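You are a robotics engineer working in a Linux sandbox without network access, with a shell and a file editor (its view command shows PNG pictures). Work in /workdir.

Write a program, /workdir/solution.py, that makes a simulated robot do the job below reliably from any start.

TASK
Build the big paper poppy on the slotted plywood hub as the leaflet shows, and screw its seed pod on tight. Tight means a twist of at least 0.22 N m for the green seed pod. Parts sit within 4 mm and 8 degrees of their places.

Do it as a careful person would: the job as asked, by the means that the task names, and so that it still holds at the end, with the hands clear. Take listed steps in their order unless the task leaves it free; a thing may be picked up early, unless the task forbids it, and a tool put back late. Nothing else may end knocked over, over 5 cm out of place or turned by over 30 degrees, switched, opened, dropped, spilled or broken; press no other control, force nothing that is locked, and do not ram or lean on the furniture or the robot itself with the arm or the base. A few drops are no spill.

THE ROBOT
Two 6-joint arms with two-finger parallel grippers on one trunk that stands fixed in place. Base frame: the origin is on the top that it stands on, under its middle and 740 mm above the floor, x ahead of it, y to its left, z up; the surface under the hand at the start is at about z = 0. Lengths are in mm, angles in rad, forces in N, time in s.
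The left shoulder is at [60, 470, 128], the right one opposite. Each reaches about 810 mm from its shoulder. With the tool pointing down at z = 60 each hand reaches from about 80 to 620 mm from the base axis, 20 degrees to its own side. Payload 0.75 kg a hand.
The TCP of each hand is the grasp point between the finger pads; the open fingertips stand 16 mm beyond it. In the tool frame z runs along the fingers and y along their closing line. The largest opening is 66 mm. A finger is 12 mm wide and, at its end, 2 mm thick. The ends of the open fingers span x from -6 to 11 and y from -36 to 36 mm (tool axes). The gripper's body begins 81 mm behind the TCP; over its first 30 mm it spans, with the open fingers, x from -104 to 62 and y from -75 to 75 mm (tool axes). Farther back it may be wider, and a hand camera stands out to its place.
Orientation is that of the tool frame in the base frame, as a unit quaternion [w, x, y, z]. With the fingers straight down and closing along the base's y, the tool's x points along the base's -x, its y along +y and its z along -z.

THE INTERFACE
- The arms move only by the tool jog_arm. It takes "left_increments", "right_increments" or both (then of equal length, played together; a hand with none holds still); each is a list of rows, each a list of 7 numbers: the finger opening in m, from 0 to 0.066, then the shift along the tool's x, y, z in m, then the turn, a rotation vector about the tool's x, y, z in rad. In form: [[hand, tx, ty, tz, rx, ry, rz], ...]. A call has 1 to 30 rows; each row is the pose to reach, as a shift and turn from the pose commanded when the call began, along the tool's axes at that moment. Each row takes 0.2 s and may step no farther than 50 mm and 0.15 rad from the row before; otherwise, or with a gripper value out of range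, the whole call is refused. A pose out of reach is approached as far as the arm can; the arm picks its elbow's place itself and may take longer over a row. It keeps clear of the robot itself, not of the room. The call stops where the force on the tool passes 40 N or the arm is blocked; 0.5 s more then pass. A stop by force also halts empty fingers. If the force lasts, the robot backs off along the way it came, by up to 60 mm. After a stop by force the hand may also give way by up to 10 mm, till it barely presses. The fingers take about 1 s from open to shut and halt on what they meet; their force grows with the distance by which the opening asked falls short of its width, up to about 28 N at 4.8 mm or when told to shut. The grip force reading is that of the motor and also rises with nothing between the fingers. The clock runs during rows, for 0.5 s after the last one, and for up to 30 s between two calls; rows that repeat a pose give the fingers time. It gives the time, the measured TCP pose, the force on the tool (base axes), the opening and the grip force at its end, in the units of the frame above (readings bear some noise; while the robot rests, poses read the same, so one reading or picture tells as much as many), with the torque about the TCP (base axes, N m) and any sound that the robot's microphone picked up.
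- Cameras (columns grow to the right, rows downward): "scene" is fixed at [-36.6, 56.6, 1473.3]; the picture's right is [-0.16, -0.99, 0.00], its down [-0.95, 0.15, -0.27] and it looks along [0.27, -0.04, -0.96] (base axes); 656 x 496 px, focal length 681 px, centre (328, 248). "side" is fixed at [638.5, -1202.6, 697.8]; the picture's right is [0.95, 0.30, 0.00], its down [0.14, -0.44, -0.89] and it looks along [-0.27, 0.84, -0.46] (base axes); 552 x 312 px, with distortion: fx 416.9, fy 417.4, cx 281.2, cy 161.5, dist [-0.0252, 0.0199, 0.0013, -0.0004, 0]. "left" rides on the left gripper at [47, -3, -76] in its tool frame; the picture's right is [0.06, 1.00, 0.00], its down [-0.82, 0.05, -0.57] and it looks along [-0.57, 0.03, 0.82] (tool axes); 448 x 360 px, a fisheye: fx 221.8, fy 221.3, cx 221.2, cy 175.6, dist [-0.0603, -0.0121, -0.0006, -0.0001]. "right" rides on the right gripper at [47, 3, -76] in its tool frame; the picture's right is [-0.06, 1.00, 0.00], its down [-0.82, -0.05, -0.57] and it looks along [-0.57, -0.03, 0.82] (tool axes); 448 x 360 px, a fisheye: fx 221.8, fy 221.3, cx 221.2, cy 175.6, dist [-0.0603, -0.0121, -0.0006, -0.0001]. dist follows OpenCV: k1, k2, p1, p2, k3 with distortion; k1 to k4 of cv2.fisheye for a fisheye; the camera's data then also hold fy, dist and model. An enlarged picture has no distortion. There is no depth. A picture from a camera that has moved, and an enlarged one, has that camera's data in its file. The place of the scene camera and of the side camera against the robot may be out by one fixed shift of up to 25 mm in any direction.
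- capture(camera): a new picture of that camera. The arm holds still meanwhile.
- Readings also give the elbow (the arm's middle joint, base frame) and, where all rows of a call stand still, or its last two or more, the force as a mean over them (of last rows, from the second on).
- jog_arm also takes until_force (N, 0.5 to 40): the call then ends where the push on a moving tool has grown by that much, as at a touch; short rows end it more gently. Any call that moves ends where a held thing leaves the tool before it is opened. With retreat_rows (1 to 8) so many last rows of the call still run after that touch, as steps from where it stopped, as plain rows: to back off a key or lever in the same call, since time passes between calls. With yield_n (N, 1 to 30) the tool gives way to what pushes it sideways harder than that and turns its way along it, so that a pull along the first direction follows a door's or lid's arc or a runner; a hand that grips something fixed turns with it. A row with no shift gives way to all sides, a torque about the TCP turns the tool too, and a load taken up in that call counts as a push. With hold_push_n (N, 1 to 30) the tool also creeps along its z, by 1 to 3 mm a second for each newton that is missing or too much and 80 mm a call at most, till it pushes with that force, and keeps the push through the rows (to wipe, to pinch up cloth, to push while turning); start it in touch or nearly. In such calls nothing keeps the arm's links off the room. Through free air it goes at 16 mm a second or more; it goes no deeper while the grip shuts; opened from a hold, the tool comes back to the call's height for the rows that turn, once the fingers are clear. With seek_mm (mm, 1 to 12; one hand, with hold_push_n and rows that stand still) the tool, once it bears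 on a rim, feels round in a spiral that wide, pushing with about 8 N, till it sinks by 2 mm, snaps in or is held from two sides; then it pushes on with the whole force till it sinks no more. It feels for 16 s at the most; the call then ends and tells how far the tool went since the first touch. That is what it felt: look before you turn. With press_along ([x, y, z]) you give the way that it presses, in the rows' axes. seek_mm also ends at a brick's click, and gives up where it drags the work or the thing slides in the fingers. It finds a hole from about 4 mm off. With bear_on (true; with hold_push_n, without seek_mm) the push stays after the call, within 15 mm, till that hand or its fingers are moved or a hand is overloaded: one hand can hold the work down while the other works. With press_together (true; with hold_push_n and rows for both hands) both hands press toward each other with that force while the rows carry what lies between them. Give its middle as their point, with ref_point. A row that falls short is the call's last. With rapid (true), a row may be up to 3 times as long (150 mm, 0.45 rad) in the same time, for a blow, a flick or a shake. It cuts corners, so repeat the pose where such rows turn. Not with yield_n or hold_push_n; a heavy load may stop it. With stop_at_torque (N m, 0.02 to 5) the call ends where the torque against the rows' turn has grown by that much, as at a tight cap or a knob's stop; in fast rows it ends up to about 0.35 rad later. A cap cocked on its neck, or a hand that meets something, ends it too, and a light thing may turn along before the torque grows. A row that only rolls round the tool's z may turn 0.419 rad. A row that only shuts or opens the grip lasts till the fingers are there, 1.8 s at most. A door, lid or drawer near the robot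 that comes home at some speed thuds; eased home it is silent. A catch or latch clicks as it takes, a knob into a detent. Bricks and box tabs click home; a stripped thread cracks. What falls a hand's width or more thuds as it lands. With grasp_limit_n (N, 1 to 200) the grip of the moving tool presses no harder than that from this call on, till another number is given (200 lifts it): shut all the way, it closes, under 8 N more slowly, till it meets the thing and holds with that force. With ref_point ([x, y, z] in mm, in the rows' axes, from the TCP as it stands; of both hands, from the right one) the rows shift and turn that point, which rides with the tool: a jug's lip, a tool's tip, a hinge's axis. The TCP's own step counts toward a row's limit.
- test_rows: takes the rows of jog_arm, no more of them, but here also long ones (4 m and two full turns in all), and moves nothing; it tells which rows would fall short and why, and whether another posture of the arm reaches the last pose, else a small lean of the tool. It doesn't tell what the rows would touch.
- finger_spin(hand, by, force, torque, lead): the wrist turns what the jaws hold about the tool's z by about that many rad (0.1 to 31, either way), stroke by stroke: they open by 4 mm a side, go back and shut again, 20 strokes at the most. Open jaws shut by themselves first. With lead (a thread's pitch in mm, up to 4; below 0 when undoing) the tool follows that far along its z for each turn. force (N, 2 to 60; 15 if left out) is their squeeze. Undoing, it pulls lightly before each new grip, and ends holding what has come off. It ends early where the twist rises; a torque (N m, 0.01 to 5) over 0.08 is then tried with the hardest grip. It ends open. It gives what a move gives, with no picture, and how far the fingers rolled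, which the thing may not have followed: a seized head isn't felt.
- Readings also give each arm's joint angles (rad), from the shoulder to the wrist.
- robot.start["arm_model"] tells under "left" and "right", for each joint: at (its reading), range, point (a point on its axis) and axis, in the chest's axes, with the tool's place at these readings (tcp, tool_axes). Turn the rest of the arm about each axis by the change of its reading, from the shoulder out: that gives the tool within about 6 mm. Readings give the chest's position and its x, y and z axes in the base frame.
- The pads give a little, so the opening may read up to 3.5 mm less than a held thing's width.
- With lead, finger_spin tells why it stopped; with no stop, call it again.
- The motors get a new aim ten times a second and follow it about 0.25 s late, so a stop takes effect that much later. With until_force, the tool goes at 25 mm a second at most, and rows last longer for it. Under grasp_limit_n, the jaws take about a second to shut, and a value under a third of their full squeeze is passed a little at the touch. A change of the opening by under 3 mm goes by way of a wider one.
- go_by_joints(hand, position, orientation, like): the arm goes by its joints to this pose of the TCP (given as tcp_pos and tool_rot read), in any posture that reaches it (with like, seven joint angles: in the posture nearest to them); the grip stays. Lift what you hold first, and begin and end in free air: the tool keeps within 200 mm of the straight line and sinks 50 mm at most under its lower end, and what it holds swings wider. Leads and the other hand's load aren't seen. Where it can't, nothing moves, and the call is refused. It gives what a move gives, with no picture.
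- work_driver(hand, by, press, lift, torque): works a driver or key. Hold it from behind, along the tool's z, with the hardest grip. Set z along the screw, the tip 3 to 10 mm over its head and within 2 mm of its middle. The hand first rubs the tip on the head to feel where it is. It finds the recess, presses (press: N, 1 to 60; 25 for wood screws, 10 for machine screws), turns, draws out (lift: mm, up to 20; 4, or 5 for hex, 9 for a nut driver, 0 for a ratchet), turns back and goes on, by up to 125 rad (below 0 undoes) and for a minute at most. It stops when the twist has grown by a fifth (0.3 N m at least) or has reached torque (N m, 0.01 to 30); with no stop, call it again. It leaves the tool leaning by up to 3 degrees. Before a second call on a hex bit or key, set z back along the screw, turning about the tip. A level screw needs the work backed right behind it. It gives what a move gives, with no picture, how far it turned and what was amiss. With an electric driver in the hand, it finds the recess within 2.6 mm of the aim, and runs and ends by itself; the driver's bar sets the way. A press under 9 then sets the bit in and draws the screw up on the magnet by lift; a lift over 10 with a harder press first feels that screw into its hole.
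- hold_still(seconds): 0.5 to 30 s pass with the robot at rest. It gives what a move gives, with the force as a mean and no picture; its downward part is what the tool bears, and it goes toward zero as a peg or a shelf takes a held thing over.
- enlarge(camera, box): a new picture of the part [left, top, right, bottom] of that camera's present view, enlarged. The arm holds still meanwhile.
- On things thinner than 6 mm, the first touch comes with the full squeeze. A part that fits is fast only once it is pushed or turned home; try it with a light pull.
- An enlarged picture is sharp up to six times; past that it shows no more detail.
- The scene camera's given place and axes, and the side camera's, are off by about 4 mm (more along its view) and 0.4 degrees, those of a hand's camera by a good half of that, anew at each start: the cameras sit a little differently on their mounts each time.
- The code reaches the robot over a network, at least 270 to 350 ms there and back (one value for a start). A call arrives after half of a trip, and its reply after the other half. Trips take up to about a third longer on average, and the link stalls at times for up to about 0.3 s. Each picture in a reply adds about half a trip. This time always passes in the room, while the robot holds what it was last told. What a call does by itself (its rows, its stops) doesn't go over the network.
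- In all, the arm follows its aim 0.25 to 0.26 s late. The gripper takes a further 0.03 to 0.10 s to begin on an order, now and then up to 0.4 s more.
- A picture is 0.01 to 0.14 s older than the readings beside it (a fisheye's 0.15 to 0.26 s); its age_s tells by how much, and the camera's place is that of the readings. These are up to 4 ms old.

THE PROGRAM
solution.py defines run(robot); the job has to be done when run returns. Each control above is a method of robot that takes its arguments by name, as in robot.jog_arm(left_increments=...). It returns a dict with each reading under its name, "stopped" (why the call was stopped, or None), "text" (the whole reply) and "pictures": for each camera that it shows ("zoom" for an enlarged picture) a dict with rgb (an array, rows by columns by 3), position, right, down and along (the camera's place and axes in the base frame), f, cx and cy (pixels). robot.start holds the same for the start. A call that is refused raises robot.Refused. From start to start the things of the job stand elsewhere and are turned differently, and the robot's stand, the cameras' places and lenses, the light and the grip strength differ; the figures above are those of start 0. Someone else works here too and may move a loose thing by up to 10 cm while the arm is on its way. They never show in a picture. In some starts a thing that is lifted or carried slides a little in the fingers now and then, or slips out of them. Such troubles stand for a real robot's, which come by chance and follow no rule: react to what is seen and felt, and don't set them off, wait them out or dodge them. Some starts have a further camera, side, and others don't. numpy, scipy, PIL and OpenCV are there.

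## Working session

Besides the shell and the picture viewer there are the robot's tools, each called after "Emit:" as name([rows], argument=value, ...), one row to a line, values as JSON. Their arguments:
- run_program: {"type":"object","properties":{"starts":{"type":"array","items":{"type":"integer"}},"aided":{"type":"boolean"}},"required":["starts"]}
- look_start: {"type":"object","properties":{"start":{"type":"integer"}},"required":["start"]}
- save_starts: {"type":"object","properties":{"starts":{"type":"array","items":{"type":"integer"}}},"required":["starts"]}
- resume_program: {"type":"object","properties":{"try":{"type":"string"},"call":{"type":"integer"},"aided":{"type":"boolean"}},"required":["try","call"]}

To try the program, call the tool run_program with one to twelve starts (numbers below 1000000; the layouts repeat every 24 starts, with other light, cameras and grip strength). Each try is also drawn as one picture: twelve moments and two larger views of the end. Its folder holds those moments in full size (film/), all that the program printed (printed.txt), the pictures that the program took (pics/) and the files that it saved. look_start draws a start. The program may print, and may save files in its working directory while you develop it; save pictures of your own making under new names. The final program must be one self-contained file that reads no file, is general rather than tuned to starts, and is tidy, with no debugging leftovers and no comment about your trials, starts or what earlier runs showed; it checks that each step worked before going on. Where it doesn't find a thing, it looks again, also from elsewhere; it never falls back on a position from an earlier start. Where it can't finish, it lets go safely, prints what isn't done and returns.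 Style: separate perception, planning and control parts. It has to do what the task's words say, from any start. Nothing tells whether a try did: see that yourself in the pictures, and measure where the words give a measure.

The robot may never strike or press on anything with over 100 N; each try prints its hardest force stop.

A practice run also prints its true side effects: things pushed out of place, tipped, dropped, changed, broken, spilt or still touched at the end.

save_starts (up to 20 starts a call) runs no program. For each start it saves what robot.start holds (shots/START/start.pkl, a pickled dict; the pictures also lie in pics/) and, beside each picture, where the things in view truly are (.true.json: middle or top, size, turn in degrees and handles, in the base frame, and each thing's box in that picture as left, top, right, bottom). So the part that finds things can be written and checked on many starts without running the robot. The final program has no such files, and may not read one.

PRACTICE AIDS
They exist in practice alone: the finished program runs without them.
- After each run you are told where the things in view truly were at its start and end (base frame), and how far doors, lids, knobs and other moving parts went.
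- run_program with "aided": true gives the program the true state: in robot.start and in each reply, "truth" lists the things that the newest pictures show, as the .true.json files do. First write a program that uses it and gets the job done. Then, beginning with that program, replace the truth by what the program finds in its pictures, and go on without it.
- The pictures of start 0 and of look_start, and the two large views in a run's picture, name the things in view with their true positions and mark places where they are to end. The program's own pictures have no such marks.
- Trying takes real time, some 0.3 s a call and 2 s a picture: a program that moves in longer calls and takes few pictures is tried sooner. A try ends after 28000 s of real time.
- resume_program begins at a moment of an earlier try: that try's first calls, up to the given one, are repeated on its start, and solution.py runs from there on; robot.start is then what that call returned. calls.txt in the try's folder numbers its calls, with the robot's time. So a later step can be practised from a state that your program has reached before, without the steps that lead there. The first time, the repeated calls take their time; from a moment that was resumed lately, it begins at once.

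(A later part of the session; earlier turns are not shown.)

View /workdir/v/out.png

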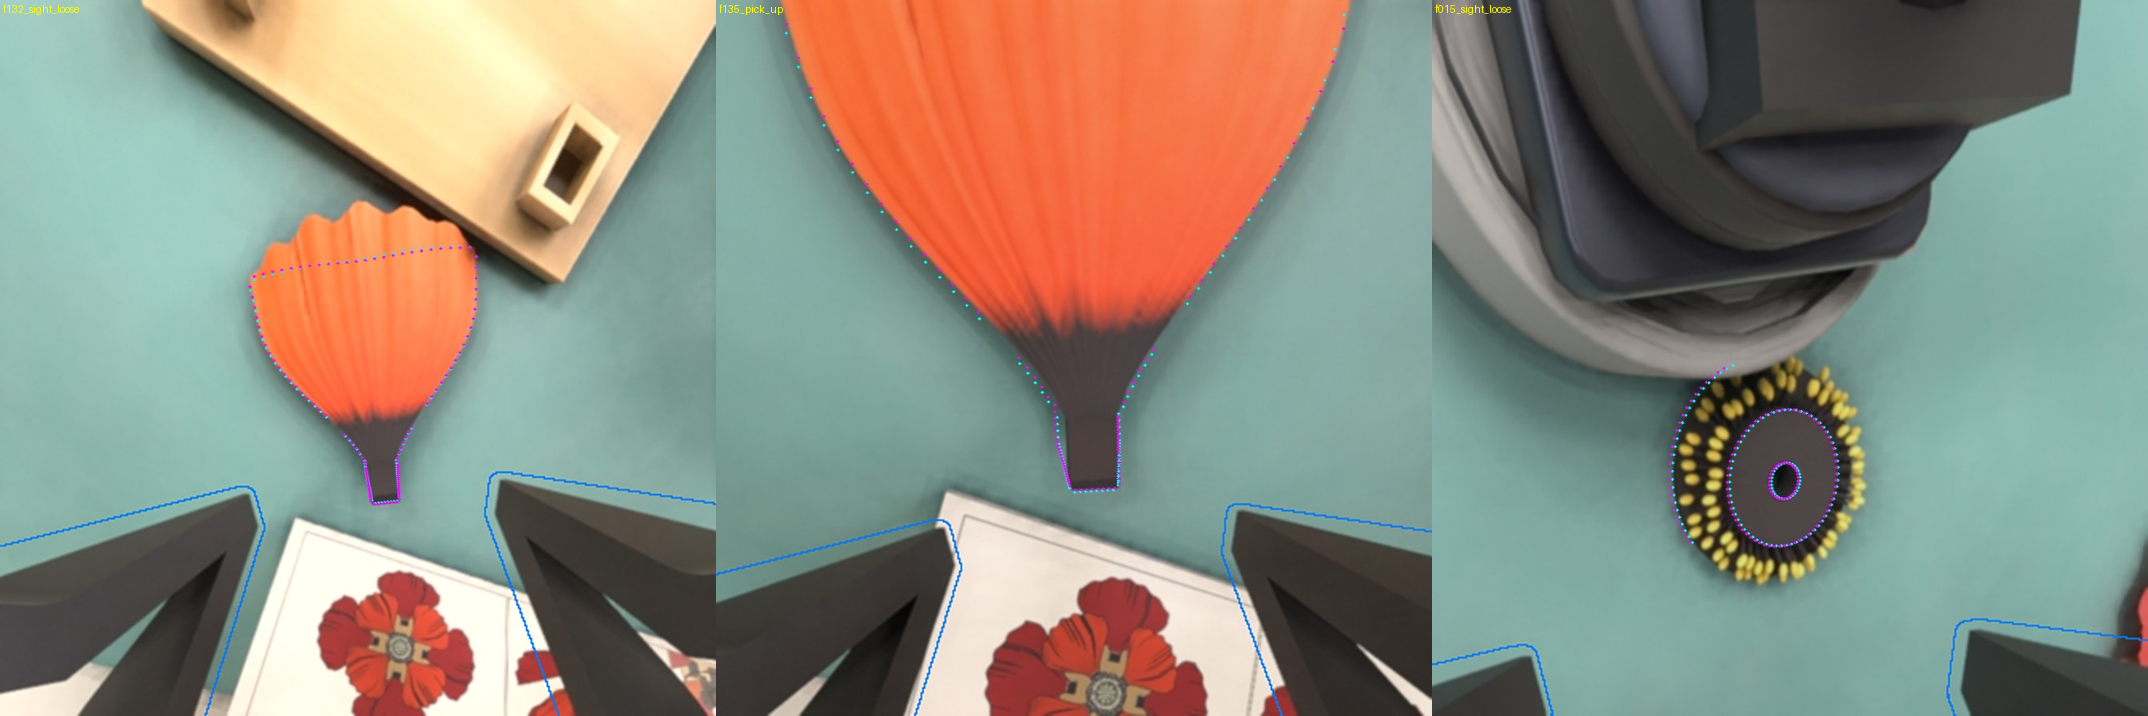

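```bash
cd /workdir/dev; wc src/*; cat build.sh; cat src/10_base.py
```

```text
   296   1579  12231 src/10_base.py
   298   1895  15461 src/20_vision.py
   222   1487  12058 src/24_search.py
    84    514   4727 src/26_rig.py
   106    598   5589 src/28_world.py
   101    794   5677 src/29_sight.py
   495   3497  28549 src/30_planning.py
   240   1415  12049 src/40_control.py
   523   2554  24759 src/50_job.py
  2365  14333 121100 total
#!/bin/bash
# build.sh [extra files...]  -> ../solution.py
cd /workdir/dev; cat src/*.py "$@" > ../solution.py; python3 -m py_compile ../solution.py && wc -l ../solution.py; date
"""Build the paper poppy: four large petals, four small petals, the stamen ring, the seed pod.

The file has five parts: geometry, perception, planning, control and the job itself.
Lengths are in mm and angles in rad; a pose is a 4 x 4 matrix in the robot's base frame.
"""
import contextlib
import copy
import itertools
import re
from collections import Counter, namedtuple
from dataclasses import dataclass
from functools import lru_cache

import cv2
import numpy as np
from scipy.interpolate import CubicSpline
from scipy.optimize import least_squares
from scipy.spatial import cKDTree
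from scipy.spatial.transform import Rotation

# ======================================================================================
# Geometry: poses, the parts' shapes and the arms' kinematics
# ======================================================================================

DEG = np.pi / 180
UP = np.array([0.0, 0.0, 1.0])
SIDES = ("left", "right")


def rot_x(angle):
    c, s = np.cos(angle), np.sin(angle)
    return np.array([[1, 0, 0], [0, c, -s], [0, s, c]])


def rot_y(angle):
    c, s = np.cos(angle), np.sin(angle)
    return np.array([[c, 0, s], [0, 1, 0], [-s, 0, c]])


def rot_z(angle):
    c, s = np.cos(angle), np.sin(angle)
    return np.array([[c, -s, 0], [s, c, 0], [0, 0, 1]])


def turn_matrix(vector):
    return cv2.Rodrigues(np.asarray(vector, float))[0]


def turn_vector(matrix):
    return Rotation.from_matrix(matrix[:3, :3]).as_rotvec()


def frame(rotation=None, position=(0, 0, 0)):
    pose = np.eye(4)
    if rotation is not None:
        pose[:3, :3] = rotation
    pose[:3, 3] = position
    return pose


def shift(x=0.0, y=0.0, z=0.0):
    return frame(None, (x, y, z))


def inverse(pose):
    return frame(pose[:3, :3].T, -pose[:3, :3].T @ pose[:3, 3])


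def carry(pose, points):
    """Points given in a pose's own axes, expressed in the axes that the pose is given in."""
    return np.asarray(points, float) @ pose[:3, :3].T + pose[:3, 3]


def nudge(step):
    """The pose for six small numbers: a rotation vector, then a shift."""
    return frame(turn_matrix(step[:3]), step[3:])


def difference(pose, other):
    """The nudge, in the axes of pose, that leads from pose to other."""
    between = inverse(pose) @ other
    return np.r_[turn_vector(between), between[:3, 3]]


def distance(pose, other):
    return float(np.linalg.norm(pose[:3, 3] - other[:3, 3]))


def bearing(vector):
    return float(np.arctan2(vector[1], vector[0]))


def heading(pose):
    return bearing(pose[:, 0])


def tilt(pose):
    return float(np.arccos(np.clip(pose[2, 2], -1, 1)))


def wrap(angle, period=2 * np.pi):
    return (angle + period / 2) % period - period / 2


def unit(vectors):
    return vectors / np.maximum(np.linalg.norm(vectors, axis=-1, keepdims=True), 1e-9)


def circle(radius, height, count=24):
    angles = np.arange(count) * 2 * np.pi / count
    return np.c_[radius * np.cos(angles), radius * np.sin(angles), np.full(count, float(height))]


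def drum(radius, low, high, count=24):
    return np.r_[circle(radius, low, count), circle(radius, high, count)]


def rectangle(half_x, half_y, height=0.0):
    return np.array([(half_x, half_y, height), (-half_x, half_y, height),
                     (-half_x, -half_y, height), (half_x, -half_y, height)])


def block(low, high, pitch=1e9):
    """A grid of points that fills a box, its corners included."""
    axes = [np.linspace(a, b, int((b - a) / pitch) + 2) if b > a else [a] for a, b in zip(low, high)]
    return np.stack(np.meshgrid(*axes, indexing="ij"), -1).reshape(-1, 3).astype(float)


DOWN = rot_y(np.pi)  # the tool's axes with the fingers straight down

# The hub's frame lies in the middle of its underside, with x toward an outer slot.
HUB_RADIUS, HUB_TOP = 68.0, 20.0
BOSS_RADIUS, BOSS_TOP = 12.0, 38.0
STUD_RADIUS, STUD_TOP = 4.0, 60.0
SLOT_HALF, SLOT_FLOOR, SLOT_PITCH = np.array([6.3, 8.3]), 4.0, 3.7 * DEG
SLOTS = [frame(rot_z(k * np.pi / 4)) @ shift(x=28.0 if k % 2 else 52.0, z=SLOT_FLOOR) for k in range(8)]
SLOTS_FOR = {"large": (0, 2, 4, 6), "small": (1, 3, 5, 7)}

# A petal's frame lies in the middle of its peg's foot, with x toward the blade.
PEG_HALF, PEG_HEIGHT, PEG_BEVEL = np.array([6.0, 8.0]), 33.0, 0.7
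PEG_CORNERS = block((*-PEG_HALF, 0), (*PEG_HALF, PEG_HEIGHT))

# The ring's and the pod's frames lie in the middle of their undersides.
RING_RADIUS, RING_PLATE = 29.0, 3.0
RING_CORE, RING_TOP, RING_HOLE = 17.3, 12.0, 4.6
POD_RADIUS, POD_TOP, POD_TRAVEL, THREAD_PITCH = 17.0, 30.0, 8.3, 1.25
POD_PROFILE = ((14.9, 0.0), (14.9, 10.8), (16.4, 13.0), (17.0, 19.0), (16.7, 25.0), (14.0, 28.2))

# A petal board's frame lies in the middle of its underside; it has a socket at each corner.
BOARD_HALVES, BOARD_TOP = ((111.0, 98.0), (94.0, 89.0)), 12.0
SOCKET_INSET, SOCKET_HALF, SOCKET_TOP, SOCKET_PITCH = 25.0, 14.0, 27.0, 5 * DEG

# The leaflet's frame lies in the middle of its lower edge, with x toward its back.
LEAFLET_HALF, LEAFLET_HEIGHT, LEAFLET_LEAN = 210.0, 265.0, 27 * DEG
POLE_RADIUS, POLE_FOOT, ARM_FOOT = 22.0, 50.0, 112.0


class Blade:
    """A petal's paper blade, given by its side edge (root to corner) and half of its far rim."""

    def __init__(self, side, rim, rest_pitch):
        side, rim, mirror = np.array(side), np.array(rim), np.array([1, -1, 1])
        self.side = CubicSpline(np.linspace(0, 1, len(side)), side)
        across = np.r_[side[-1:], rim, rim[-2::-1] * mirror, side[-1:] * mirror]
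        self.rim = CubicSpline(np.linspace(0, 1, len(across)), across)
        self.root, self.tip, self.rest_pitch = side[0] * (1, 0, 1), rim[-1], rest_pitch
        self.border = self.contour(0.0)
        self.coloured = self.contour(0.27)
        self.middle = self.coloured.mean(0)

    def contour(self, start):
        """The closed edge of the blade from a share of its length outward."""
        side = self.side(np.linspace(start, 1, 12))
        return np.r_[side, self.rim(np.linspace(0, 1, 12))[1:-1], side[::-1] * (1, -1, 1)]

    def spine(self, along):
        return self.root + np.multiply.outer(along, self.tip - self.root)

    def surface(self):
        rows = []
        for along in np.linspace(0.04, 1, 14):
            edge, middle = self.side(along), self.spine(along)
            across = np.linspace(-1, 1, int(edge[1] / 4) + 2)
            rows.append(middle + np.c_[across ** 2, across, across ** 2] * (edge - middle))
        return np.concatenate(rows)

    def lying(self, yaw):
        """The pose of a petal that lies on the table with its peg at the origin."""
        return frame(rot_z(yaw) @ rot_y(self.rest_pitch), (0, 0, PEG_HALF[0] * np.sin(self.rest_pitch)))


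BLADES = {
    "large": Blade([(6.0, 8.1, 19.0), (16.3, 16.9, 23.9), (25.2, 28.1, 27.7), (33.5, 39.5, 31.1),
                    (41.5, 50.6, 34.8), (49.7, 60.8, 38.7), (58.9, 68.9, 43.2), (68.7, 71.0, 48.7),
                    (77.8, 70.9, 55.6)],
                   [(95.1, 51.1, 50.7), (107.1, 27.5, 45.7), (110.7, 0.0, 45.1)], 22 * DEG),
    "small": Blade([(6.0, 8.3, 19.3), (13.8, 13.7, 27.7), (21.5, 21.8, 35.1), (28.6, 30.2, 41.9),
                    (35.1, 38.6, 49.3), (42.0, 45.9, 57.0), (48.9, 50.8, 65.9), (56.2, 51.7, 76.2),
                    (63.8, 52.0, 86.6)],
                   [(78.2, 36.8, 82.1), (86.2, 18.9, 78.6), (88.6, 0.0, 77.0)], 41 * DEG),
}


def stands(kind, pose):
    """Whether this is a petal that stands with its peg in a socket or a slot."""
    return kind in BLADES and tilt(pose) < 9 * DEG and pose[2, 3] < SOCKET_TOP - 8


@dataclass(eq=False)
class Part:
    """A thing of the job: a "large" or "small" petal, the "ring", the "pod" or the "hub"."""
    kind: str
    pose: np.ndarray


@dataclass(eq=False)
class Board:
    pose: np.ndarray
    half: tuple

    def sockets(self):
        return carry(self.pose, rectangle(*np.subtract(self.half, SOCKET_INSET), BOARD_TOP))


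# The assembly: the kind and pose of what belongs in each place on the hub, in the leaflet's order.
PLACES = {**{slot: (kind, SLOTS[slot]) for kind, slots in SLOTS_FOR.items() for slot in slots},
          "ring": ("ring", shift(z=BOSS_TOP)), "pod": ("pod", shift(z=BOSS_TOP + RING_TOP))}
# A petal goes in upright, and leans outward in its slot once it is let go.
RESTING = {place: (kind, pose @ frame(rot_y(SLOT_PITCH * (kind in BLADES)))) for place, (kind, pose) in PLACES.items()}

FINGER_TIP, PAD_X, WIDE_OPEN = 16.0, 3.0, 66.0
HAND_BOXES = np.array([((-24, -76, -100), (24, 76, -70)),      # the rail
                       ((20, -12, -96), (63, 12, -72)),        # the fisheye camera
                       ((-45, -30, -230), (30, 30, -100)),     # the wrist
                       ((-114, -28, -142), (-45, 28, -94))],   # the camera behind the hand
                      float)


def finger_hull(opening, sign):
    """The corners of one finger, in the tool's axes."""
    sections = ((FINGER_TIP, -2.0, 8.4, 0.0, 2.0), (-42.0, -24.0, 24.0, 5.0, 29.0), (-72.0, -24.0, 24.0, 5.0, 29.0))
    return np.array([(x, sign * (opening / 2 + y), z) for z, x0, x1, y0, y1 in sections
                     for x in (x0, x1) for y in (y0, y1)])


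class Kinematics:
    """One arm: waist, shoulder, elbow and a three-axis wrist. Angles are signed as on the right arm."""

    def __init__(self, model, chest):
        points = np.array(model["point"])
        self.shoulder = points[1] + chest
        self.upper = np.linalg.norm(points[3] - points[1])
        self.fore = np.linalg.norm(points[5] - points[3])
        self.hand = np.linalg.norm(np.array(model["tcp"]) - points[5])
        upper_arm, outward = points[3] - points[1], np.cross(model["axis"][1], UP)
        self.crank = np.arctan2(upper_arm @ outward, upper_arm[2]) - model["at"][1]
        self.low, self.high = np.delete(np.array(model["range"]), 2, 0).T
        self.high[2] = min(self.high[2], 2.87)  # folded farther, the hand meets the upper arm

    def joints_at(self, angles):
        """The places of the shoulder, the elbow and the wrist."""
        outward = np.array([np.cos(angles[0]), np.sin(angles[0]), 0])
        first, second = angles[1] + self.crank, angles[1] + angles[2]
        elbow = self.shoulder + self.upper * (np.sin(first) * outward + np.cos(first) * UP)
        return self.shoulder, elbow, elbow + self.fore * (np.sin(second) * outward + np.cos(second) * UP)

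    def forward(self, angles):
        axes = (rot_z(angles[0]) @ rot_y(angles[1] + angles[2]) @ rot_z(angles[3])
                @ rot_y(angles[4]) @ rot_z(angles[5]))
        return frame(axes, self.joints_at(angles)[2] + self.hand * axes[:, 2])

    def backward(self, pose):
        """The elbow-up angles for a pose; the arm is stretched out toward one that is too far."""
        wrist = pose[:3, 3] - self.hand * pose[:3, 2] - self.shoulder
        waist, out = np.arctan2(wrist[1], wrist[0]), np.hypot(wrist[0], wrist[1])
        cosine = (wrist @ wrist - self.upper ** 2 - self.fore ** 2) / (2 * self.upper * self.fore)
        bend = np.arccos(np.clip(cosine, -1, 1))
        first = np.arctan2(out, wrist[2]) - np.arctan2(self.fore * np.sin(bend), self.upper + self.fore * cosine)
        rest = (rot_z(waist) @ rot_y(first + bend)).T @ pose[:3, :3]
        return np.array([waist, first - self.crank, bend + self.crank, np.arctan2(rest[1, 2], rest[0, 2]),
                         np.arccos(np.clip(rest[2, 2], -1, 1)), np.arctan2(rest[2, 1], -rest[2, 0])])

    def slack(self, angles):
        """How far the angles are from a joint's limit or a stretched elbow or wrist."""
        return min((angles - self.low).min(), (self.high - angles).min(), angles[2] - self.crank - 0.15, angles[4] - 0.4)

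    def foot_room(self, angles, opening):
        """By about how many mm the fingers may near the arm's own foot before the robot holds them back."""
        if angles[2] < 1.9:
            return np.inf
        back, rooms = inverse(self.forward(angles)), []
        for height, along, radius in ((58, 3, 127), (22, -67, 166)):  # balls round the foot, for their tips and their roots
            x, y, z = carry(back, (*self.shoulder[:2], height))
            rooms.append(np.linalg.norm((x, max(abs(y) - opening / 2, 0), z - along)) - radius)
        return min(rooms)
```

```bash
cd /workdir/dev; cat src/30_planning.py
```

```text
# ======================================================================================
# Planning: grasps, free room, routes, the site of the flower and the next move
# ======================================================================================

# A grasp is the tool's pose in a part's frame, with the fingers' opening before and on the part.
Grasp = namedtuple("Grasp", "cost tool opening width fits")
# A move takes a part to a goal pose: a place on the hub or, with place None, a spot on the table.
Move = namedtuple("Move", "cost side part grasp goal place")

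HOVER = 40.0
LAST_RESORT = 4.0  # grasps that cost this much are weighed only where no cheaper one will do
PARKED = {"left": np.array([1.8, -0.42, 2.08, 0, 1.48, 0]), "right": np.array([-1.8, -0.42, 2.08, 0, 1.48, 0])}
WORKROOM = np.array([800.0, 865.0])  # how far ahead and to each side a hand may go; walls may stand beyond
HAND_CORNERS = np.concatenate([block(*box) for box in HAND_BOXES])


def pinch(height, lean, yaw=0.0):
    """The tool's pose with the pads centred at some height on a part's axis."""
    return frame(rot_z(yaw) @ rot_y(-lean) @ DOWN, (0, 0, height)) @ shift(-PAD_X, 0, -12)


def petal_grasps():
    """By the peg's head. With the blade away from the camera the peg's foot is in view, as fitting needs.

    Reversed and canted grasps only serve to carry a petal to a better spot.
    """
    plain = [Grasp(((lean - 12) / 25) ** 2, pinch(26, lean * DEG), 30, 15, True) for lean in range(-12, 61, 8)]
    reverse = [Grasp(0.5 + ((lean - 20) / 30) ** 2, pinch(26, -lean * DEG, np.pi), 30, 15, False)
               for lean in range(-4, 61, 16)]
    canted = [Grasp(LAST_RESORT + abs(cant) / 20 + abs(lean - 24) / 40, shift(z=27) @ frame(rot_x(cant * DEG)) @ tool, 32, 17, False)
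              for cant in (20, -20, 35, -35) for lean in (4, 20, 36, 52)
              for tool in (pinch(0, lean * DEG), pinch(0, -lean * DEG, np.pi))]
    return plain + reverse + canted


def petal_pushes(blade, pose):
    """Yields the ways to push a lying petal: the fingers' opening, the tool's poses to choose from, and the motion.

    The shut fingertips beside its blade swing it round its peg; the open fingers astride its neck draw it along.
    """
    peg, ahead = shift(*pose[:2, 3]), rot_z(bearing(carry(pose, blade.middle) - pose[:3, 3]))

    def tools(edge, turns):
        tips = (*edge[:2], max(edge[2] - 11, 7.0))
        return [frame(ahead @ turn @ DOWN, tips) @ shift(-PAD_X, 0, -FINGER_TIP) for turn in turns]

    for sign in (1, -1):
        beside = carry(pose, blade.side(0.62) * (1, sign, 1)) + ahead @ (-10, 9 * sign, 0)
        turns = [rot_y(lean * DEG) @ rot_z(yaw * DEG) for lean in (0, 15, -15) for yaw in range(0, 360, 60)]
        for angle in (30, 45, 65):
            yield 0.0, tools(beside, turns), peg @ frame(rot_z(-sign * angle * DEG)) @ inverse(peg)
    neck = blade.side(np.linspace(0, 1, 40))
    neck = carry(pose, neck[np.abs(neck[:, 1] - 28).argmin()] * (1, 0, 1)) - 8 * ahead[:, 0]
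    turns = [rot_y(lean * DEG) @ rot_z(yaw * DEG) for lean in (0, 8, -8, 16, -16, 24, -30) for yaw in (0, 180)]
    for length in (40, 65):
        yield WIDE_OPEN, tools(neck, turns), shift(*length * ahead[:, 0])


def round_grasps(height, opening, width, cost=0.0):
    return [Grasp(cost + (lean / 22) ** 2, pinch(height + abs(lean) / 12, lean * DEG, yaw * DEG), opening, width, True)
            for lean in (0, -10, 10, -20, 20, -30) for yaw in range(0, 360, 20)]


GRASPS = {kind: sorted(grasps, key=lambda grasp: grasp.cost) for kind, grasps in {
    "large": petal_grasps(), "small": petal_grasps(), "ring": round_grasps(7.5, WIDE_OPEN, 54),
    "pod": round_grasps(13, 50, 32), "hub": round_grasps(30, 40, 23) + round_grasps(48, 24, 7, 1.0)}.items()}

CLOUDS = {**{kind: np.r_[blade.surface(), block((*-PEG_HALF, 0), (*PEG_HALF, PEG_HEIGHT), 7)] for kind, blade in BLADES.items()},
          "ring": np.r_[drum(RING_RADIUS + 1, 0, RING_TOP, 36), circle(15, RING_TOP, 12)],
          "pod": np.r_[drum(POD_RADIUS, 0, POD_TOP), circle(POD_RADIUS, 15)]}
DISC_CLOUD = np.concatenate([circle(HUB_RADIUS, 0, 60)] + [circle(r, HUB_TOP, int(r)) for r in (68, 58, 48, 38, 28, 18)])
POST_CLOUD = np.concatenate([circle(BOSS_RADIUS, z) for z in (26, 32, BOSS_TOP)] + [circle(STUD_RADIUS, z, 8) for z in (46, 53, STUD_TOP)])
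ROBOT_CLOUD = np.concatenate(
    [circle(POLE_RADIUS, z, 12) for z in range(20, 560, 15)] + [drum(POLE_FOOT, 0, 20, 30)]
    + [circle(radius, z, int(radius / 2)) + (60, y, 0) for y in (470, -470)
       for radius, z in [(ARM_FOOT, 0), (ARM_FOOT, 15), (90, 15)] + [(62, z) for z in range(30, 180, 15)]])


def flower_cloud(fitted, post=True):
    parts = [carry(pose, CLOUDS[kind]) for kind, pose in map(RESTING.get, fitted)]
    return np.concatenate([DISC_CLOUD] + [POST_CLOUD] * post + parts)


def fixture_cloud(world):
    clouds = [ROBOT_CLOUD]
    for board in world.boards:
        clouds.append(carry(board.pose, block((*np.negative(board.half), BOARD_TOP), (*board.half, BOARD_TOP), 9)))
        clouds += [socket + block((-SOCKET_HALF, -SOCKET_HALF, 7), (SOCKET_HALF, SOCKET_HALF, SOCKET_TOP - BOARD_TOP), 9) @ board.pose[:3, :3].T
                   for socket in board.sockets()]
    if world.leaflet is not None:
        face = block((0, -LEAFLET_HALF, 0), (0, LEAFLET_HALF, LEAFLET_HEIGHT), 12)
        clouds.append(carry(world.leaflet, face + np.outer(face[:, 2] * np.tan(LEAFLET_LEAN) - 5, (1, 0, 0))))
    return np.concatenate(clouds)


def plan_gap(points, others, most=80.0):
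    """The gap between two clouds as seen from above."""
    return min(cKDTree(others[:, :2]).query(points[:, :2], distance_upper_bound=most)[0].min(), most)


@lru_cache(maxsize=None)
def hand_shape(width, opening):
    """The centres and half sizes of boxes round one side of the hand, and the margin that each needs."""
    levels = np.array([FINGER_TIP, 12, 8, 3, -3, -11, -20, -30, -42, -72])
    shares = np.minimum((FINGER_TIP - levels) / 58, 1)
    fingers = [((-2 - 22 * upper, width / 2 + 5 * lower, top), (8.4 + 15.6 * upper, opening / 2 + 2 + 27 * upper, bottom))
               for bottom, top, lower, upper in zip(levels, levels[1:], shares, shares[1:])]
    boxes = np.r_[fingers, HAND_BOXES]
    return boxes.mean(1), (boxes[:, 1] - boxes[:, 0]) / 2, np.r_[1 + 3 * shares[1:], np.full(len(HAND_BOXES), 10.0)]


class Space:
    """Obstacles as points, besides the table and the walls."""

    def __init__(self, *clouds):
        self.points = np.concatenate(clouds)
        self.tree = cKDTree(self.points)

    def room_for(self, points, most=40.0):
        return min(self.tree.query(points, distance_upper_bound=most)[0].min(), most)

    def room(self, kinematics, angles, tool, width, opening, most=40.0):
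        """How many mm the hand and the forearm have to spare."""
        _, elbow, wrist = kinematics.joints_at(angles)
        corners = carry(tool, HAND_CORNERS)
        room = min(self.room_for(np.linspace(elbow, wrist, 8), most + 45) - 45,
                   corners[:, 2].min() - 12, (WORKROOM - np.abs(corners[:, :2])).min())
        local = (self.points - tool[:3, 3]) @ tool[:3, :3]
        local[:, 1] = np.abs(local[:, 1])
        local = local[(local < np.add((63, 76, FINGER_TIP), most)).all(1) & (local[:, 0] > -124 - most)]
        if len(local):
            centres, halves, margins = hand_shape(round(width), round(opening))
            outside = np.maximum(np.abs(local[:, None] - centres) - halves, 0)
            room = min(room, (np.sqrt(np.square(outside).sum(-1).min(0)) - margins).min())
        return room


class Planner:
    """Decides what to do next and how to get there, from what is known of the world."""

    def __init__(self, rig, world):
        self.rig, self.world = rig, world
        self.site = None
        self.failures = Counter()
        self.daring = 0.0  # how many mm of the margins round the hand may be given up

    # ---- room and reach

    def cloud(self, part):
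        return flower_cloud(self.world.fitted) if part.kind == "hub" else CLOUDS[part.kind]

    def space(self, *absent, extra=()):
        parts = [part for part in [self.world.hub] + self.world.loose if part is not None and part not in absent]
        return Space(fixture_cloud(self.world), *(carry(part.pose, self.cloud(part)) for part in parts), *extra)

    def strain(self, side, space, tools, width=WIDE_OPEN, opening=WIDE_OPEN):
        """A cost for how hard pressed an arm is at some poses; infinite where it can't take them."""
        kinematics = self.rig.arms[side]
        postures = [self.rig.angles_for(side, tool) for tool in tools]
        slack = min(map(kinematics.slack, postures))
        if slack < 0.04:
            return np.inf
        foot_room = min(kinematics.foot_room(angles, opening) for angles in postures)
        if foot_room < 12 - 2 * self.daring:
            return np.inf
        room = min(space.room(kinematics, angles, tool, width, opening, 8.0) for angles, tool in zip(postures, tools))
        if room < -self.daring:
            return np.inf
        return max(0.35 - slack, 0) * 2 + max(6 - room, 0) / 10 + max(30 - foot_room, 0) / 10

    def strain_at(self, side, space, tool, grasp):
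        return self.strain(side, space, (tool, shift(z=HOVER / 2) @ tool, shift(z=HOVER) @ tool), grasp.width, grasp.opening)

    def viewpoint(self, side, point, reach, roll=0.0, lean=0.0):
        """Joint readings for a clear look at a point, as near as may be to a roll and an outward lean."""
        space, kinematics = self.space(), self.rig.arms[side]
        outward = rot_z(bearing(point - kinematics.shoulder))
        choices = itertools.product(np.arange(-0.3, 1.2, 0.1), np.arange(-2.8, 2.9, 0.4), (0, 40, 100, 200))
        for leaning, rolled, farther in sorted(choices, key=lambda c: abs(c[0] - lean) + 0.3 * abs(c[1] - roll) + c[2] / 200):
            tool = frame(outward @ rot_y(-leaning) @ rot_z(-rolled) @ DOWN, point) @ shift(-10, 0, -reach - farther)
            angles = self.rig.angles_for(side, tool)
            if (kinematics.slack(angles) > 0.08 and kinematics.foot_room(angles, WIDE_OPEN) > 30
                    and space.room(kinematics, angles, tool, WIDE_OPEN, WIDE_OPEN) > 25):
                return angles
        return None

    def off_foot(self, side, tool, opening):
        """The readings for a pose, which is moved outward if it is too near to the arm's foot for that opening."""
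        kinematics = self.rig.arms[side]
        outward = unit((tool[:3, 3] - kinematics.shoulder) * (1, 1, 0))
        for step in range(0, 60, 4):
            angles = self.rig.angles_for(side, shift(*step * outward) @ tool)
            if kinematics.foot_room(angles, opening) > 16:
                break
        return angles

    # ---- routes

    def raised(self, side, angles, height, farthest):
        """The posture with the tool lifted to some height and drawn in toward the shoulder."""
        kinematics, tool = self.rig.arms[side], self.rig.tool(side, angles)
        tool[2, 3] = max(tool[2, 3], height)
        outward = np.array([np.cos(angles[0]), np.sin(angles[0]), 0])
        tool[:3, 3] -= outward * max((tool[:3, 3] - kinematics.shoulder) @ outward - farthest, 0)
        for _ in range(20):
            lifted = self.rig.angles_for(side, tool)
            if lifted[2] - kinematics.crank > 0.2:
                break
            tool[:3, 3] -= 8 * outward
        lifted[5] = angles[5] + wrap(lifted[5] - angles[5])
        return np.clip(lifted, kinematics.low + 0.03, kinematics.high - 0.03)

    def route(self, side, start, goal, width, opening, load=None, grip=None):
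        """Joint readings to pass through; load is the part in the hand and grip its pose in the tool's axes."""
        space, kinematics = self.space(load), self.rig.arms[side]
        carried = None if load is None else carry(grip, self.cloud(load)[::3])

        def room(angles):
            tool = self.rig.tool(side, angles)
            spare = min(space.room(kinematics, angles, tool, width, opening, 25.0), tool[2, 3] - 30)
            if carried is None:
                return spare
            points = carry(tool, carried)
            return min(spare, space.room_for(points, 25.0), points[:, 2].min())

        def tightest(points, enough):
            least = np.inf
            for first, second in zip(points, points[1:]):
                for angles in np.linspace(first, second, int((np.abs(second - first) * (30, 30, 25, 12, 12, 8)).max()) + 2):
                    least = min(least, room(angles))
                    if least < enough:
                        return least
            return least

        wanted, best = min(22, room(start) - 1.5, room(goal) - 1.5), (-np.inf, None)
        for farthest, height in itertools.product((900, 380, 240), (0, 100, 130, 170, 220, 280)):
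            points = [start, self.raised(side, start, height, 900), self.raised(side, start, height, farthest),
                      self.raised(side, goal, height, farthest), self.raised(side, goal, height, 900), goal]
            least = tightest(points, best[0])
            if least > best[0]:
                best = (least, points)
            if least >= wanted:
                break
        return [second for first, second in zip(best[1], best[1][1:]) if np.abs(second - first).max() > 1e-3] or [goal]

    # ---- moves

    def picks(self, part, space, grasps=None):
        """Yields the (cost, side, grasp) triples by which a part can be taken."""
        sides = [side for side in SIDES if np.linalg.norm(part.pose[:3, 3] - self.rig.arms[side].shoulder) < 790]
        found = False
        for grasp, side in itertools.product(grasps or GRASPS[part.kind], sides):
            if found and grasp.cost >= LAST_RESORT:
                return
            strain = self.strain_at(side, space, part.pose @ grasp.tool, grasp)
            if np.isfinite(strain):
                found = found or grasp.cost < LAST_RESORT
                yield grasp.cost + strain + 0.4 * self.failures[side, id(grasp)], side, grasp

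    def way_out(self, part):
        """The sideways shift with which a part is best begun to be lifted, to keep it off its neighbours."""
        others = [carry(other.pose, self.cloud(other)) for other in [self.world.hub] + self.world.loose if other is not part]
        space, points = Space(ROBOT_CLOUD, *others), carry(part.pose, self.cloud(part))
        return max([np.zeros(3)] + list(circle(9, 0, 8)) * (not stands(part.kind, part.pose)),
                   key=lambda aside: min(space.room_for(points + aside + height * UP, 9.0) for height in (3, 10, 20)))

    def picks_now(self, part):
        """All ways to take a part as things stand, the cheapest first."""
        own = flower_cloud(self.world.fitted, post=False) if part.kind == "hub" else CLOUDS[part.kind]
        beyond_grip = own[np.hypot(own[:, 0], own[:, 1]) > (16 if part.kind in (*BLADES, "hub") else 40)]
        return sorted(self.picks(part, self.space(part, extra=[carry(part.pose, beyond_grip)])), key=lambda entry: entry[0])

    def cheapest(self, part, picks, goals, space, limit=np.inf):
        """The best move out of some picks and some (cost, pose, place) goals, if one costs less than limit."""
        best = None
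        for pick_cost, side, grasp in picks:
            for goal_cost, goal, place in goals:
                cost = pick_cost + goal_cost
                if cost < limit - 0.05 and (grasp.fits or place is None):
                    cost += self.strain_at(side, space, goal @ grasp.tool, grasp)
                    if cost < limit:
                        best, limit = Move(cost, side, part, grasp, goal, place), cost
        return best

    def fitting_goals(self, kind, hub):
        turns = [np.eye(4)] if kind in BLADES else headings((0, 0, 0), 360, 30)
        return [(0.3 * self.failures[place], hub @ PLACES[place][1] @ turn, place)
                for place in self.world.open_places(kind) for turn in turns]

    def fitting(self, part, picks):
        """The best move that takes a part straight to a place where it covers no other."""
        goals = self.fitting_goals(part.kind, self.world.hub.pose)
        others = [carry(other.pose, CLOUDS[other.kind]) for other in self.world.loose if other is not part]
        if others and part.kind in BLADES:
            gaps = [plan_gap(carry(goal, CLOUDS[part.kind]), np.concatenate(others)) for _, goal, _ in goals]
            goals = [(cost + 8 / gap, goal, place) for (cost, goal, place), gap in zip(goals, gaps) if gap > 6]
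        return self.cheapest(part, picks, goals, self.space(part))

    def free_ground(self, points):
        """How far points are from anything that isn't bare table or a loose part."""
        depth = cv2.distanceTransform(self.world.ground.astype(np.uint8), cv2.DIST_L2, 3) * World.PITCH
        cells = np.rint((points[..., :2] - World.LOW) / World.PITCH).astype(int)
        inside = ((cells >= 0) & (cells < depth.shape[::-1])).all(-1)
        return np.where(inside, depth[cells[..., 1] * inside, cells[..., 0] * inside], 0)

    def flower_before(self, kind, site):
        """The cloud of the flower as it will stand when the last part of some kind has its turn."""
        return carry(site, flower_cloud(self.world.fitted if kind == "large" else self.world.fitted | set(range(8))))

    def spots(self, part):
        """(cost, pose) pairs at which a part can lie clear of everything and of the flower to be, the best first."""
        if part.kind in BLADES:
            turns = [BLADES[part.kind].lying(yaw) for yaw in np.arange(0, 360, 20) * DEG]
            turns = [shift(*-carry(turn, BLADES[part.kind].middle / 2)[:2]) @ turn for turn in turns]
        else:
            turns = [np.eye(4)]
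        grid = block((0, -640, 0), (560, 640, 0), 20)
        flower = carry(self.site, np.r_[flower_cloud(range(8)), flower_cloud(range(8)) * 1.06])
        taken = cKDTree(self.space(part, extra=[flower]).points[:, :2])
        grid = grid[(self.free_ground(grid) > 30) & (taken.query(grid[:, :2])[0] > 40)]
        found = []
        for turn in turns:
            points = grid[:, None] + carry(turn, CLOUDS[part.kind][::5])
            gaps = np.minimum(taken.query(points[..., :2], distance_upper_bound=45)[0], self.free_ground(points) + 5).min(1)
            found += [((45 - min(gap, 45)) / 30 + np.linalg.norm(spot - self.site[:3, 3]) / 1500, shift(*spot) @ turn)
                      for gap, spot in zip(gaps, grid) if gap > 17]
        return sorted(found, key=lambda entry: entry[0])

    def setting_aside(self, part, picks, must_help=False):
        """A move to a spot on the table; if may be, to one from which the part can be fitted straight away."""
        if not picks:
            return None
        now, then = self.space(part), self.space(part, self.world.hub, extra=[self.flower_before(part.kind, self.site)])
        at_site = self.space(part, self.world.hub)
        fitters = [(cost, side, grasp) for side in SIDES for grasp in GRASPS[part.kind][:24] if grasp.fits
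                   for cost in [min(self.strain_at(side, at_site, goal @ grasp.tool, grasp) + grasp.cost
                                    for _, goal, _ in self.fitting_goals(part.kind, self.site)[::1 if part.kind in BLADES else 3])]
                   if np.isfinite(cost)]
        fitters.sort(key=lambda entry: entry[0])
        best, limit = None, np.inf
        for cost, spot in self.spots(part):
            if cost + picks[0][0] > limit - 0.3:
                break
            near = [side for side in SIDES if np.linalg.norm(spot[:3, 3] - self.rig.arms[side].shoulder) < 720]
            onward = self.cheapest(part, [entry for entry in fitters if entry[1] in near], [(0, spot, None)], then, limit - cost)
            if onward or not must_help:
                goals = [(cost + (onward.cost if onward else 4), spot, None)]
                move = self.cheapest(part, [entry for entry in picks[:30] if entry[1] in near], goals, now, limit)
                best, limit = (move, move.cost) if move else (best, limit)
        return best

    def pushing(self, part, space=None):
        """A move that pushes a petal which can't be gripped to where it can, if need be by way of a second push."""
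        first = space is None
        if first and (part.kind not in BLADES or stands(part.kind, part.pose) or self.picks_now(part)):
            return None
        space, blade, points = space or self.space(part), BLADES[part.kind], carry(part.pose, CLOUDS[part.kind])
        taken, with_it, moves = cKDTree(space.points[:, :2]), Space(space.points, points), []

        def overlap(motion):
            return np.mean(taken.query(carry(motion, points)[:, :2])[0] < 7)

        for opening, tools, motion in petal_pushes(blade, part.pose):
            goal = motion @ part.pose
            middle = carry(goal, blade.middle)
            if overlap(motion) > overlap(np.eye(4)) + 0.03 or not self.free_ground(middle):
                continue
            grasps = [Grasp(index / 40, inverse(part.pose) @ tool, opening, opening, False) for index, tool in enumerate(tools)]
            move = self.cheapest(part, list(self.picks(part, with_it, grasps)), [(20 * overlap(motion), goal, None)], space)
            if move:
                pushed = Part(part.kind, shift(*goal[:2, 3]) @ blade.lying(bearing(middle - goal[:3, 3])))
                onward = min((cost for cost, _, _ in self.picks(pushed, space)), default=np.inf)
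                second = first and np.isinf(onward) and self.pushing(pushed, space)
                moves.append(move._replace(cost=move.cost + (3 + second.cost if second else onward)))
        return min((move for move in moves if np.isfinite(move.cost)), key=lambda move: move.cost, default=None)

    # ---- the flower's site

    def in_the_way(self, site):
        """The loose parts that a flower at some site would cover or shut in before their turn."""
        least, hardest = (6, 4.0) if site is self.world.hub.pose else (16, 2.0)

        def hindered(part):
            flower = self.flower_before(part.kind, site)
            gap = plan_gap(carry(part.pose, CLOUDS[part.kind]), flower)
            if gap < least or gap >= 80:
                return gap < least
            space = self.space(part, self.world.hub, extra=[flower, flower + (0, 0, 8)])
            return not any(cost < hardest for cost, _, _ in self.picks(part, space))
        return list(filter(hindered, self.world.loose))

    def builders(self, site):
        """For each kind still to be fitted, the arms that could fit it anywhere on a hub at this site."""
        space = Space(fixture_cloud(self.world))
        able = {}
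        for kind in {PLACES[place][0] for place in self.world.open_places()}:
            goals = self.fitting_goals(kind, site)
            grasp = GRASPS[kind][0]
            able[kind] = [side for side in SIDES
                          if (all if kind in BLADES else any)(np.isfinite(self.strain_at(side, space, goal @ grasp.tool, grasp))
                                                              for _, goal, _ in goals)]
        return able

    def choose_site(self):
        """Where to build: the fewest extra moves, with room and reach to spare. Gives the hub's move too."""
        world, hub = self.world, self.world.hub
        ways = {part: self.picks_now(part) for part in world.loose}
        pickers = {part: {side for _, side, grasp in ways[part] if grasp.fits and grasp.cost < 1} for part in world.loose}
        shut_in = [part for part in world.loose if not ways[part] and any(self.picks(part, self.space(part, hub)))]
        fixtures = Space(fixture_cloud(world))
        uprights = Space(fixtures.points[fixtures.points[:, 2] > SOCKET_TOP + 2])
        whole, picks = flower_cloud(range(8))[::3], None

        def relays(able):
            return sum(1.6 for part in world.loose if not pickers[part] & set(able(part.kind)))

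        candidates = [(-1.2 - 0.3 * len(world.fitted), hub.pose)]
        if self.site is not None and distance(self.site, hub.pose) > 25:
            candidates.append((-0.3, self.site))
        grid = block((140, -330, 0), (500, 330, 0), 19)
        grid = grid[(self.free_ground(grid) > HUB_RADIUS + 10) & (fixtures.tree.query(grid + 10 * UP)[0] > HUB_RADIUS + 15)]
        candidates += [(0.0, frame(rot_z(heading(hub.pose)), spot)) for spot in grid]
        estimates = []
        for cost, pose in candidates:
            spans = {side: np.linalg.norm((pose[:3, 3] - self.rig.arms[side].shoulder)[:2]) for side in SIDES}
            within = [side for side in SIDES if 280 < spans[side] < 590]
            if within:
                cost += max(0, max(spans[side] for side in within) - 545) / 80
                near = sum(np.linalg.norm(carry(part.pose, CLOUDS[part.kind].mean(0))[:2] - pose[:2, 3]) < 165
                           for part in world.loose if part.kind != "large")
                estimates.append((cost + relays(lambda kind: within) + near, cost, pose))
        best = (np.inf, None, None)
        for estimate, base, pose in sorted(estimates, key=lambda entry: entry[0]):
            if estimate > best[0] - 0.1:
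                break
            for turn in (0,) if pose is hub.pose or pose is self.site else (0, 15, -15, 30, -30, 45):
                site = pose @ frame(rot_z(turn * DEG))
                room = min(2.5 * fixtures.room_for(carry(site, whole)), uprights.room_for(carry(site, whole), 45.0))
                cost = base + abs(turn) / 300 + (45 - room) / 20
                if room < (6 if pose is hub.pose else 22) or cost + estimate - base - 1.5 > best[0]:
                    continue
                able = self.builders(site)
                cost += relays(able.get) if all(able.values()) else np.inf
                if cost < best[0]:
                    cost += sum(12 if part in shut_in else 1 for part in self.in_the_way(site))
                if cost < best[0]:
                    picks = self.picks_now(hub) if picks is None and pose is not hub.pose else picks
                    move = None if pose is hub.pose else self.cheapest(hub, picks, [(0, site, None)], fixtures)
                    if move or pose is hub.pose:
                        best = (cost, site, move)
        return best[1:]

    def next_move(self):
        """The next thing to do, with the widest margins that leave a way on; None if there is none."""
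        for self.daring in (0.0, 3.0, 7.0):
            move = self.best_move()
            if move:
                return move
        return None

    def best_move(self):
        world = self.world
        self.site, hub_move = self.choose_site()
        if self.site is None:
            return None
        by_nearness = sorted(world.loose, key=lambda part: distance(part.pose, self.site))
        due = [part for part in by_nearness if part in world.due()]
        blockers = self.in_the_way(self.site)
        attempts = itertools.chain(
            (self.setting_aside(part, self.picks_now(part)) for part in by_nearness if part in blockers and (hub_move or part not in due)),
            [hub_move] if hub_move else (self.fitting(part, self.picks_now(part)) for part in sorted(due, key=lambda part: self.failures[part])),
            (self.setting_aside(part, self.picks_now(part), True) for part in due),
            map(self.pushing, due))
        return next(filter(None, attempts), None)

    @staticmethod
    def as_held(move, grip):
        """The one pick that stands for how a part has come to sit in the hand; grip is its pose in the tool's axes."""
        tool = inverse(grip)
        lowest_tip = carry(tool, finger_hull(move.grasp.width, 1)[:4])[:, 2].min()
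        fits = move.grasp.fits and (move.part.kind not in BLADES or lowest_tip > HUB_TOP - SLOT_FLOOR + 0.5)
        return [(0.0, move.side, move.grasp._replace(tool=tool, fits=fits))]

    def onward(self, move, grip):
        """The move planned anew for a held part, or None if it can't be made."""
        if move.place is not None:
            return self.fitting(move.part, self.as_held(move, grip))
        return self.cheapest(move.part, self.as_held(move, grip), [(0, move.goal, None)], self.space(move.part))

    def giving_up(self, move, grip):
        """A move that puts a held part down on the table, for a fresh start."""
        aside = move.part.kind != "hub" and self.setting_aside(move.part, self.as_held(move, grip))
        return aside or move._replace(place=None, goal=move.part.pose)
```

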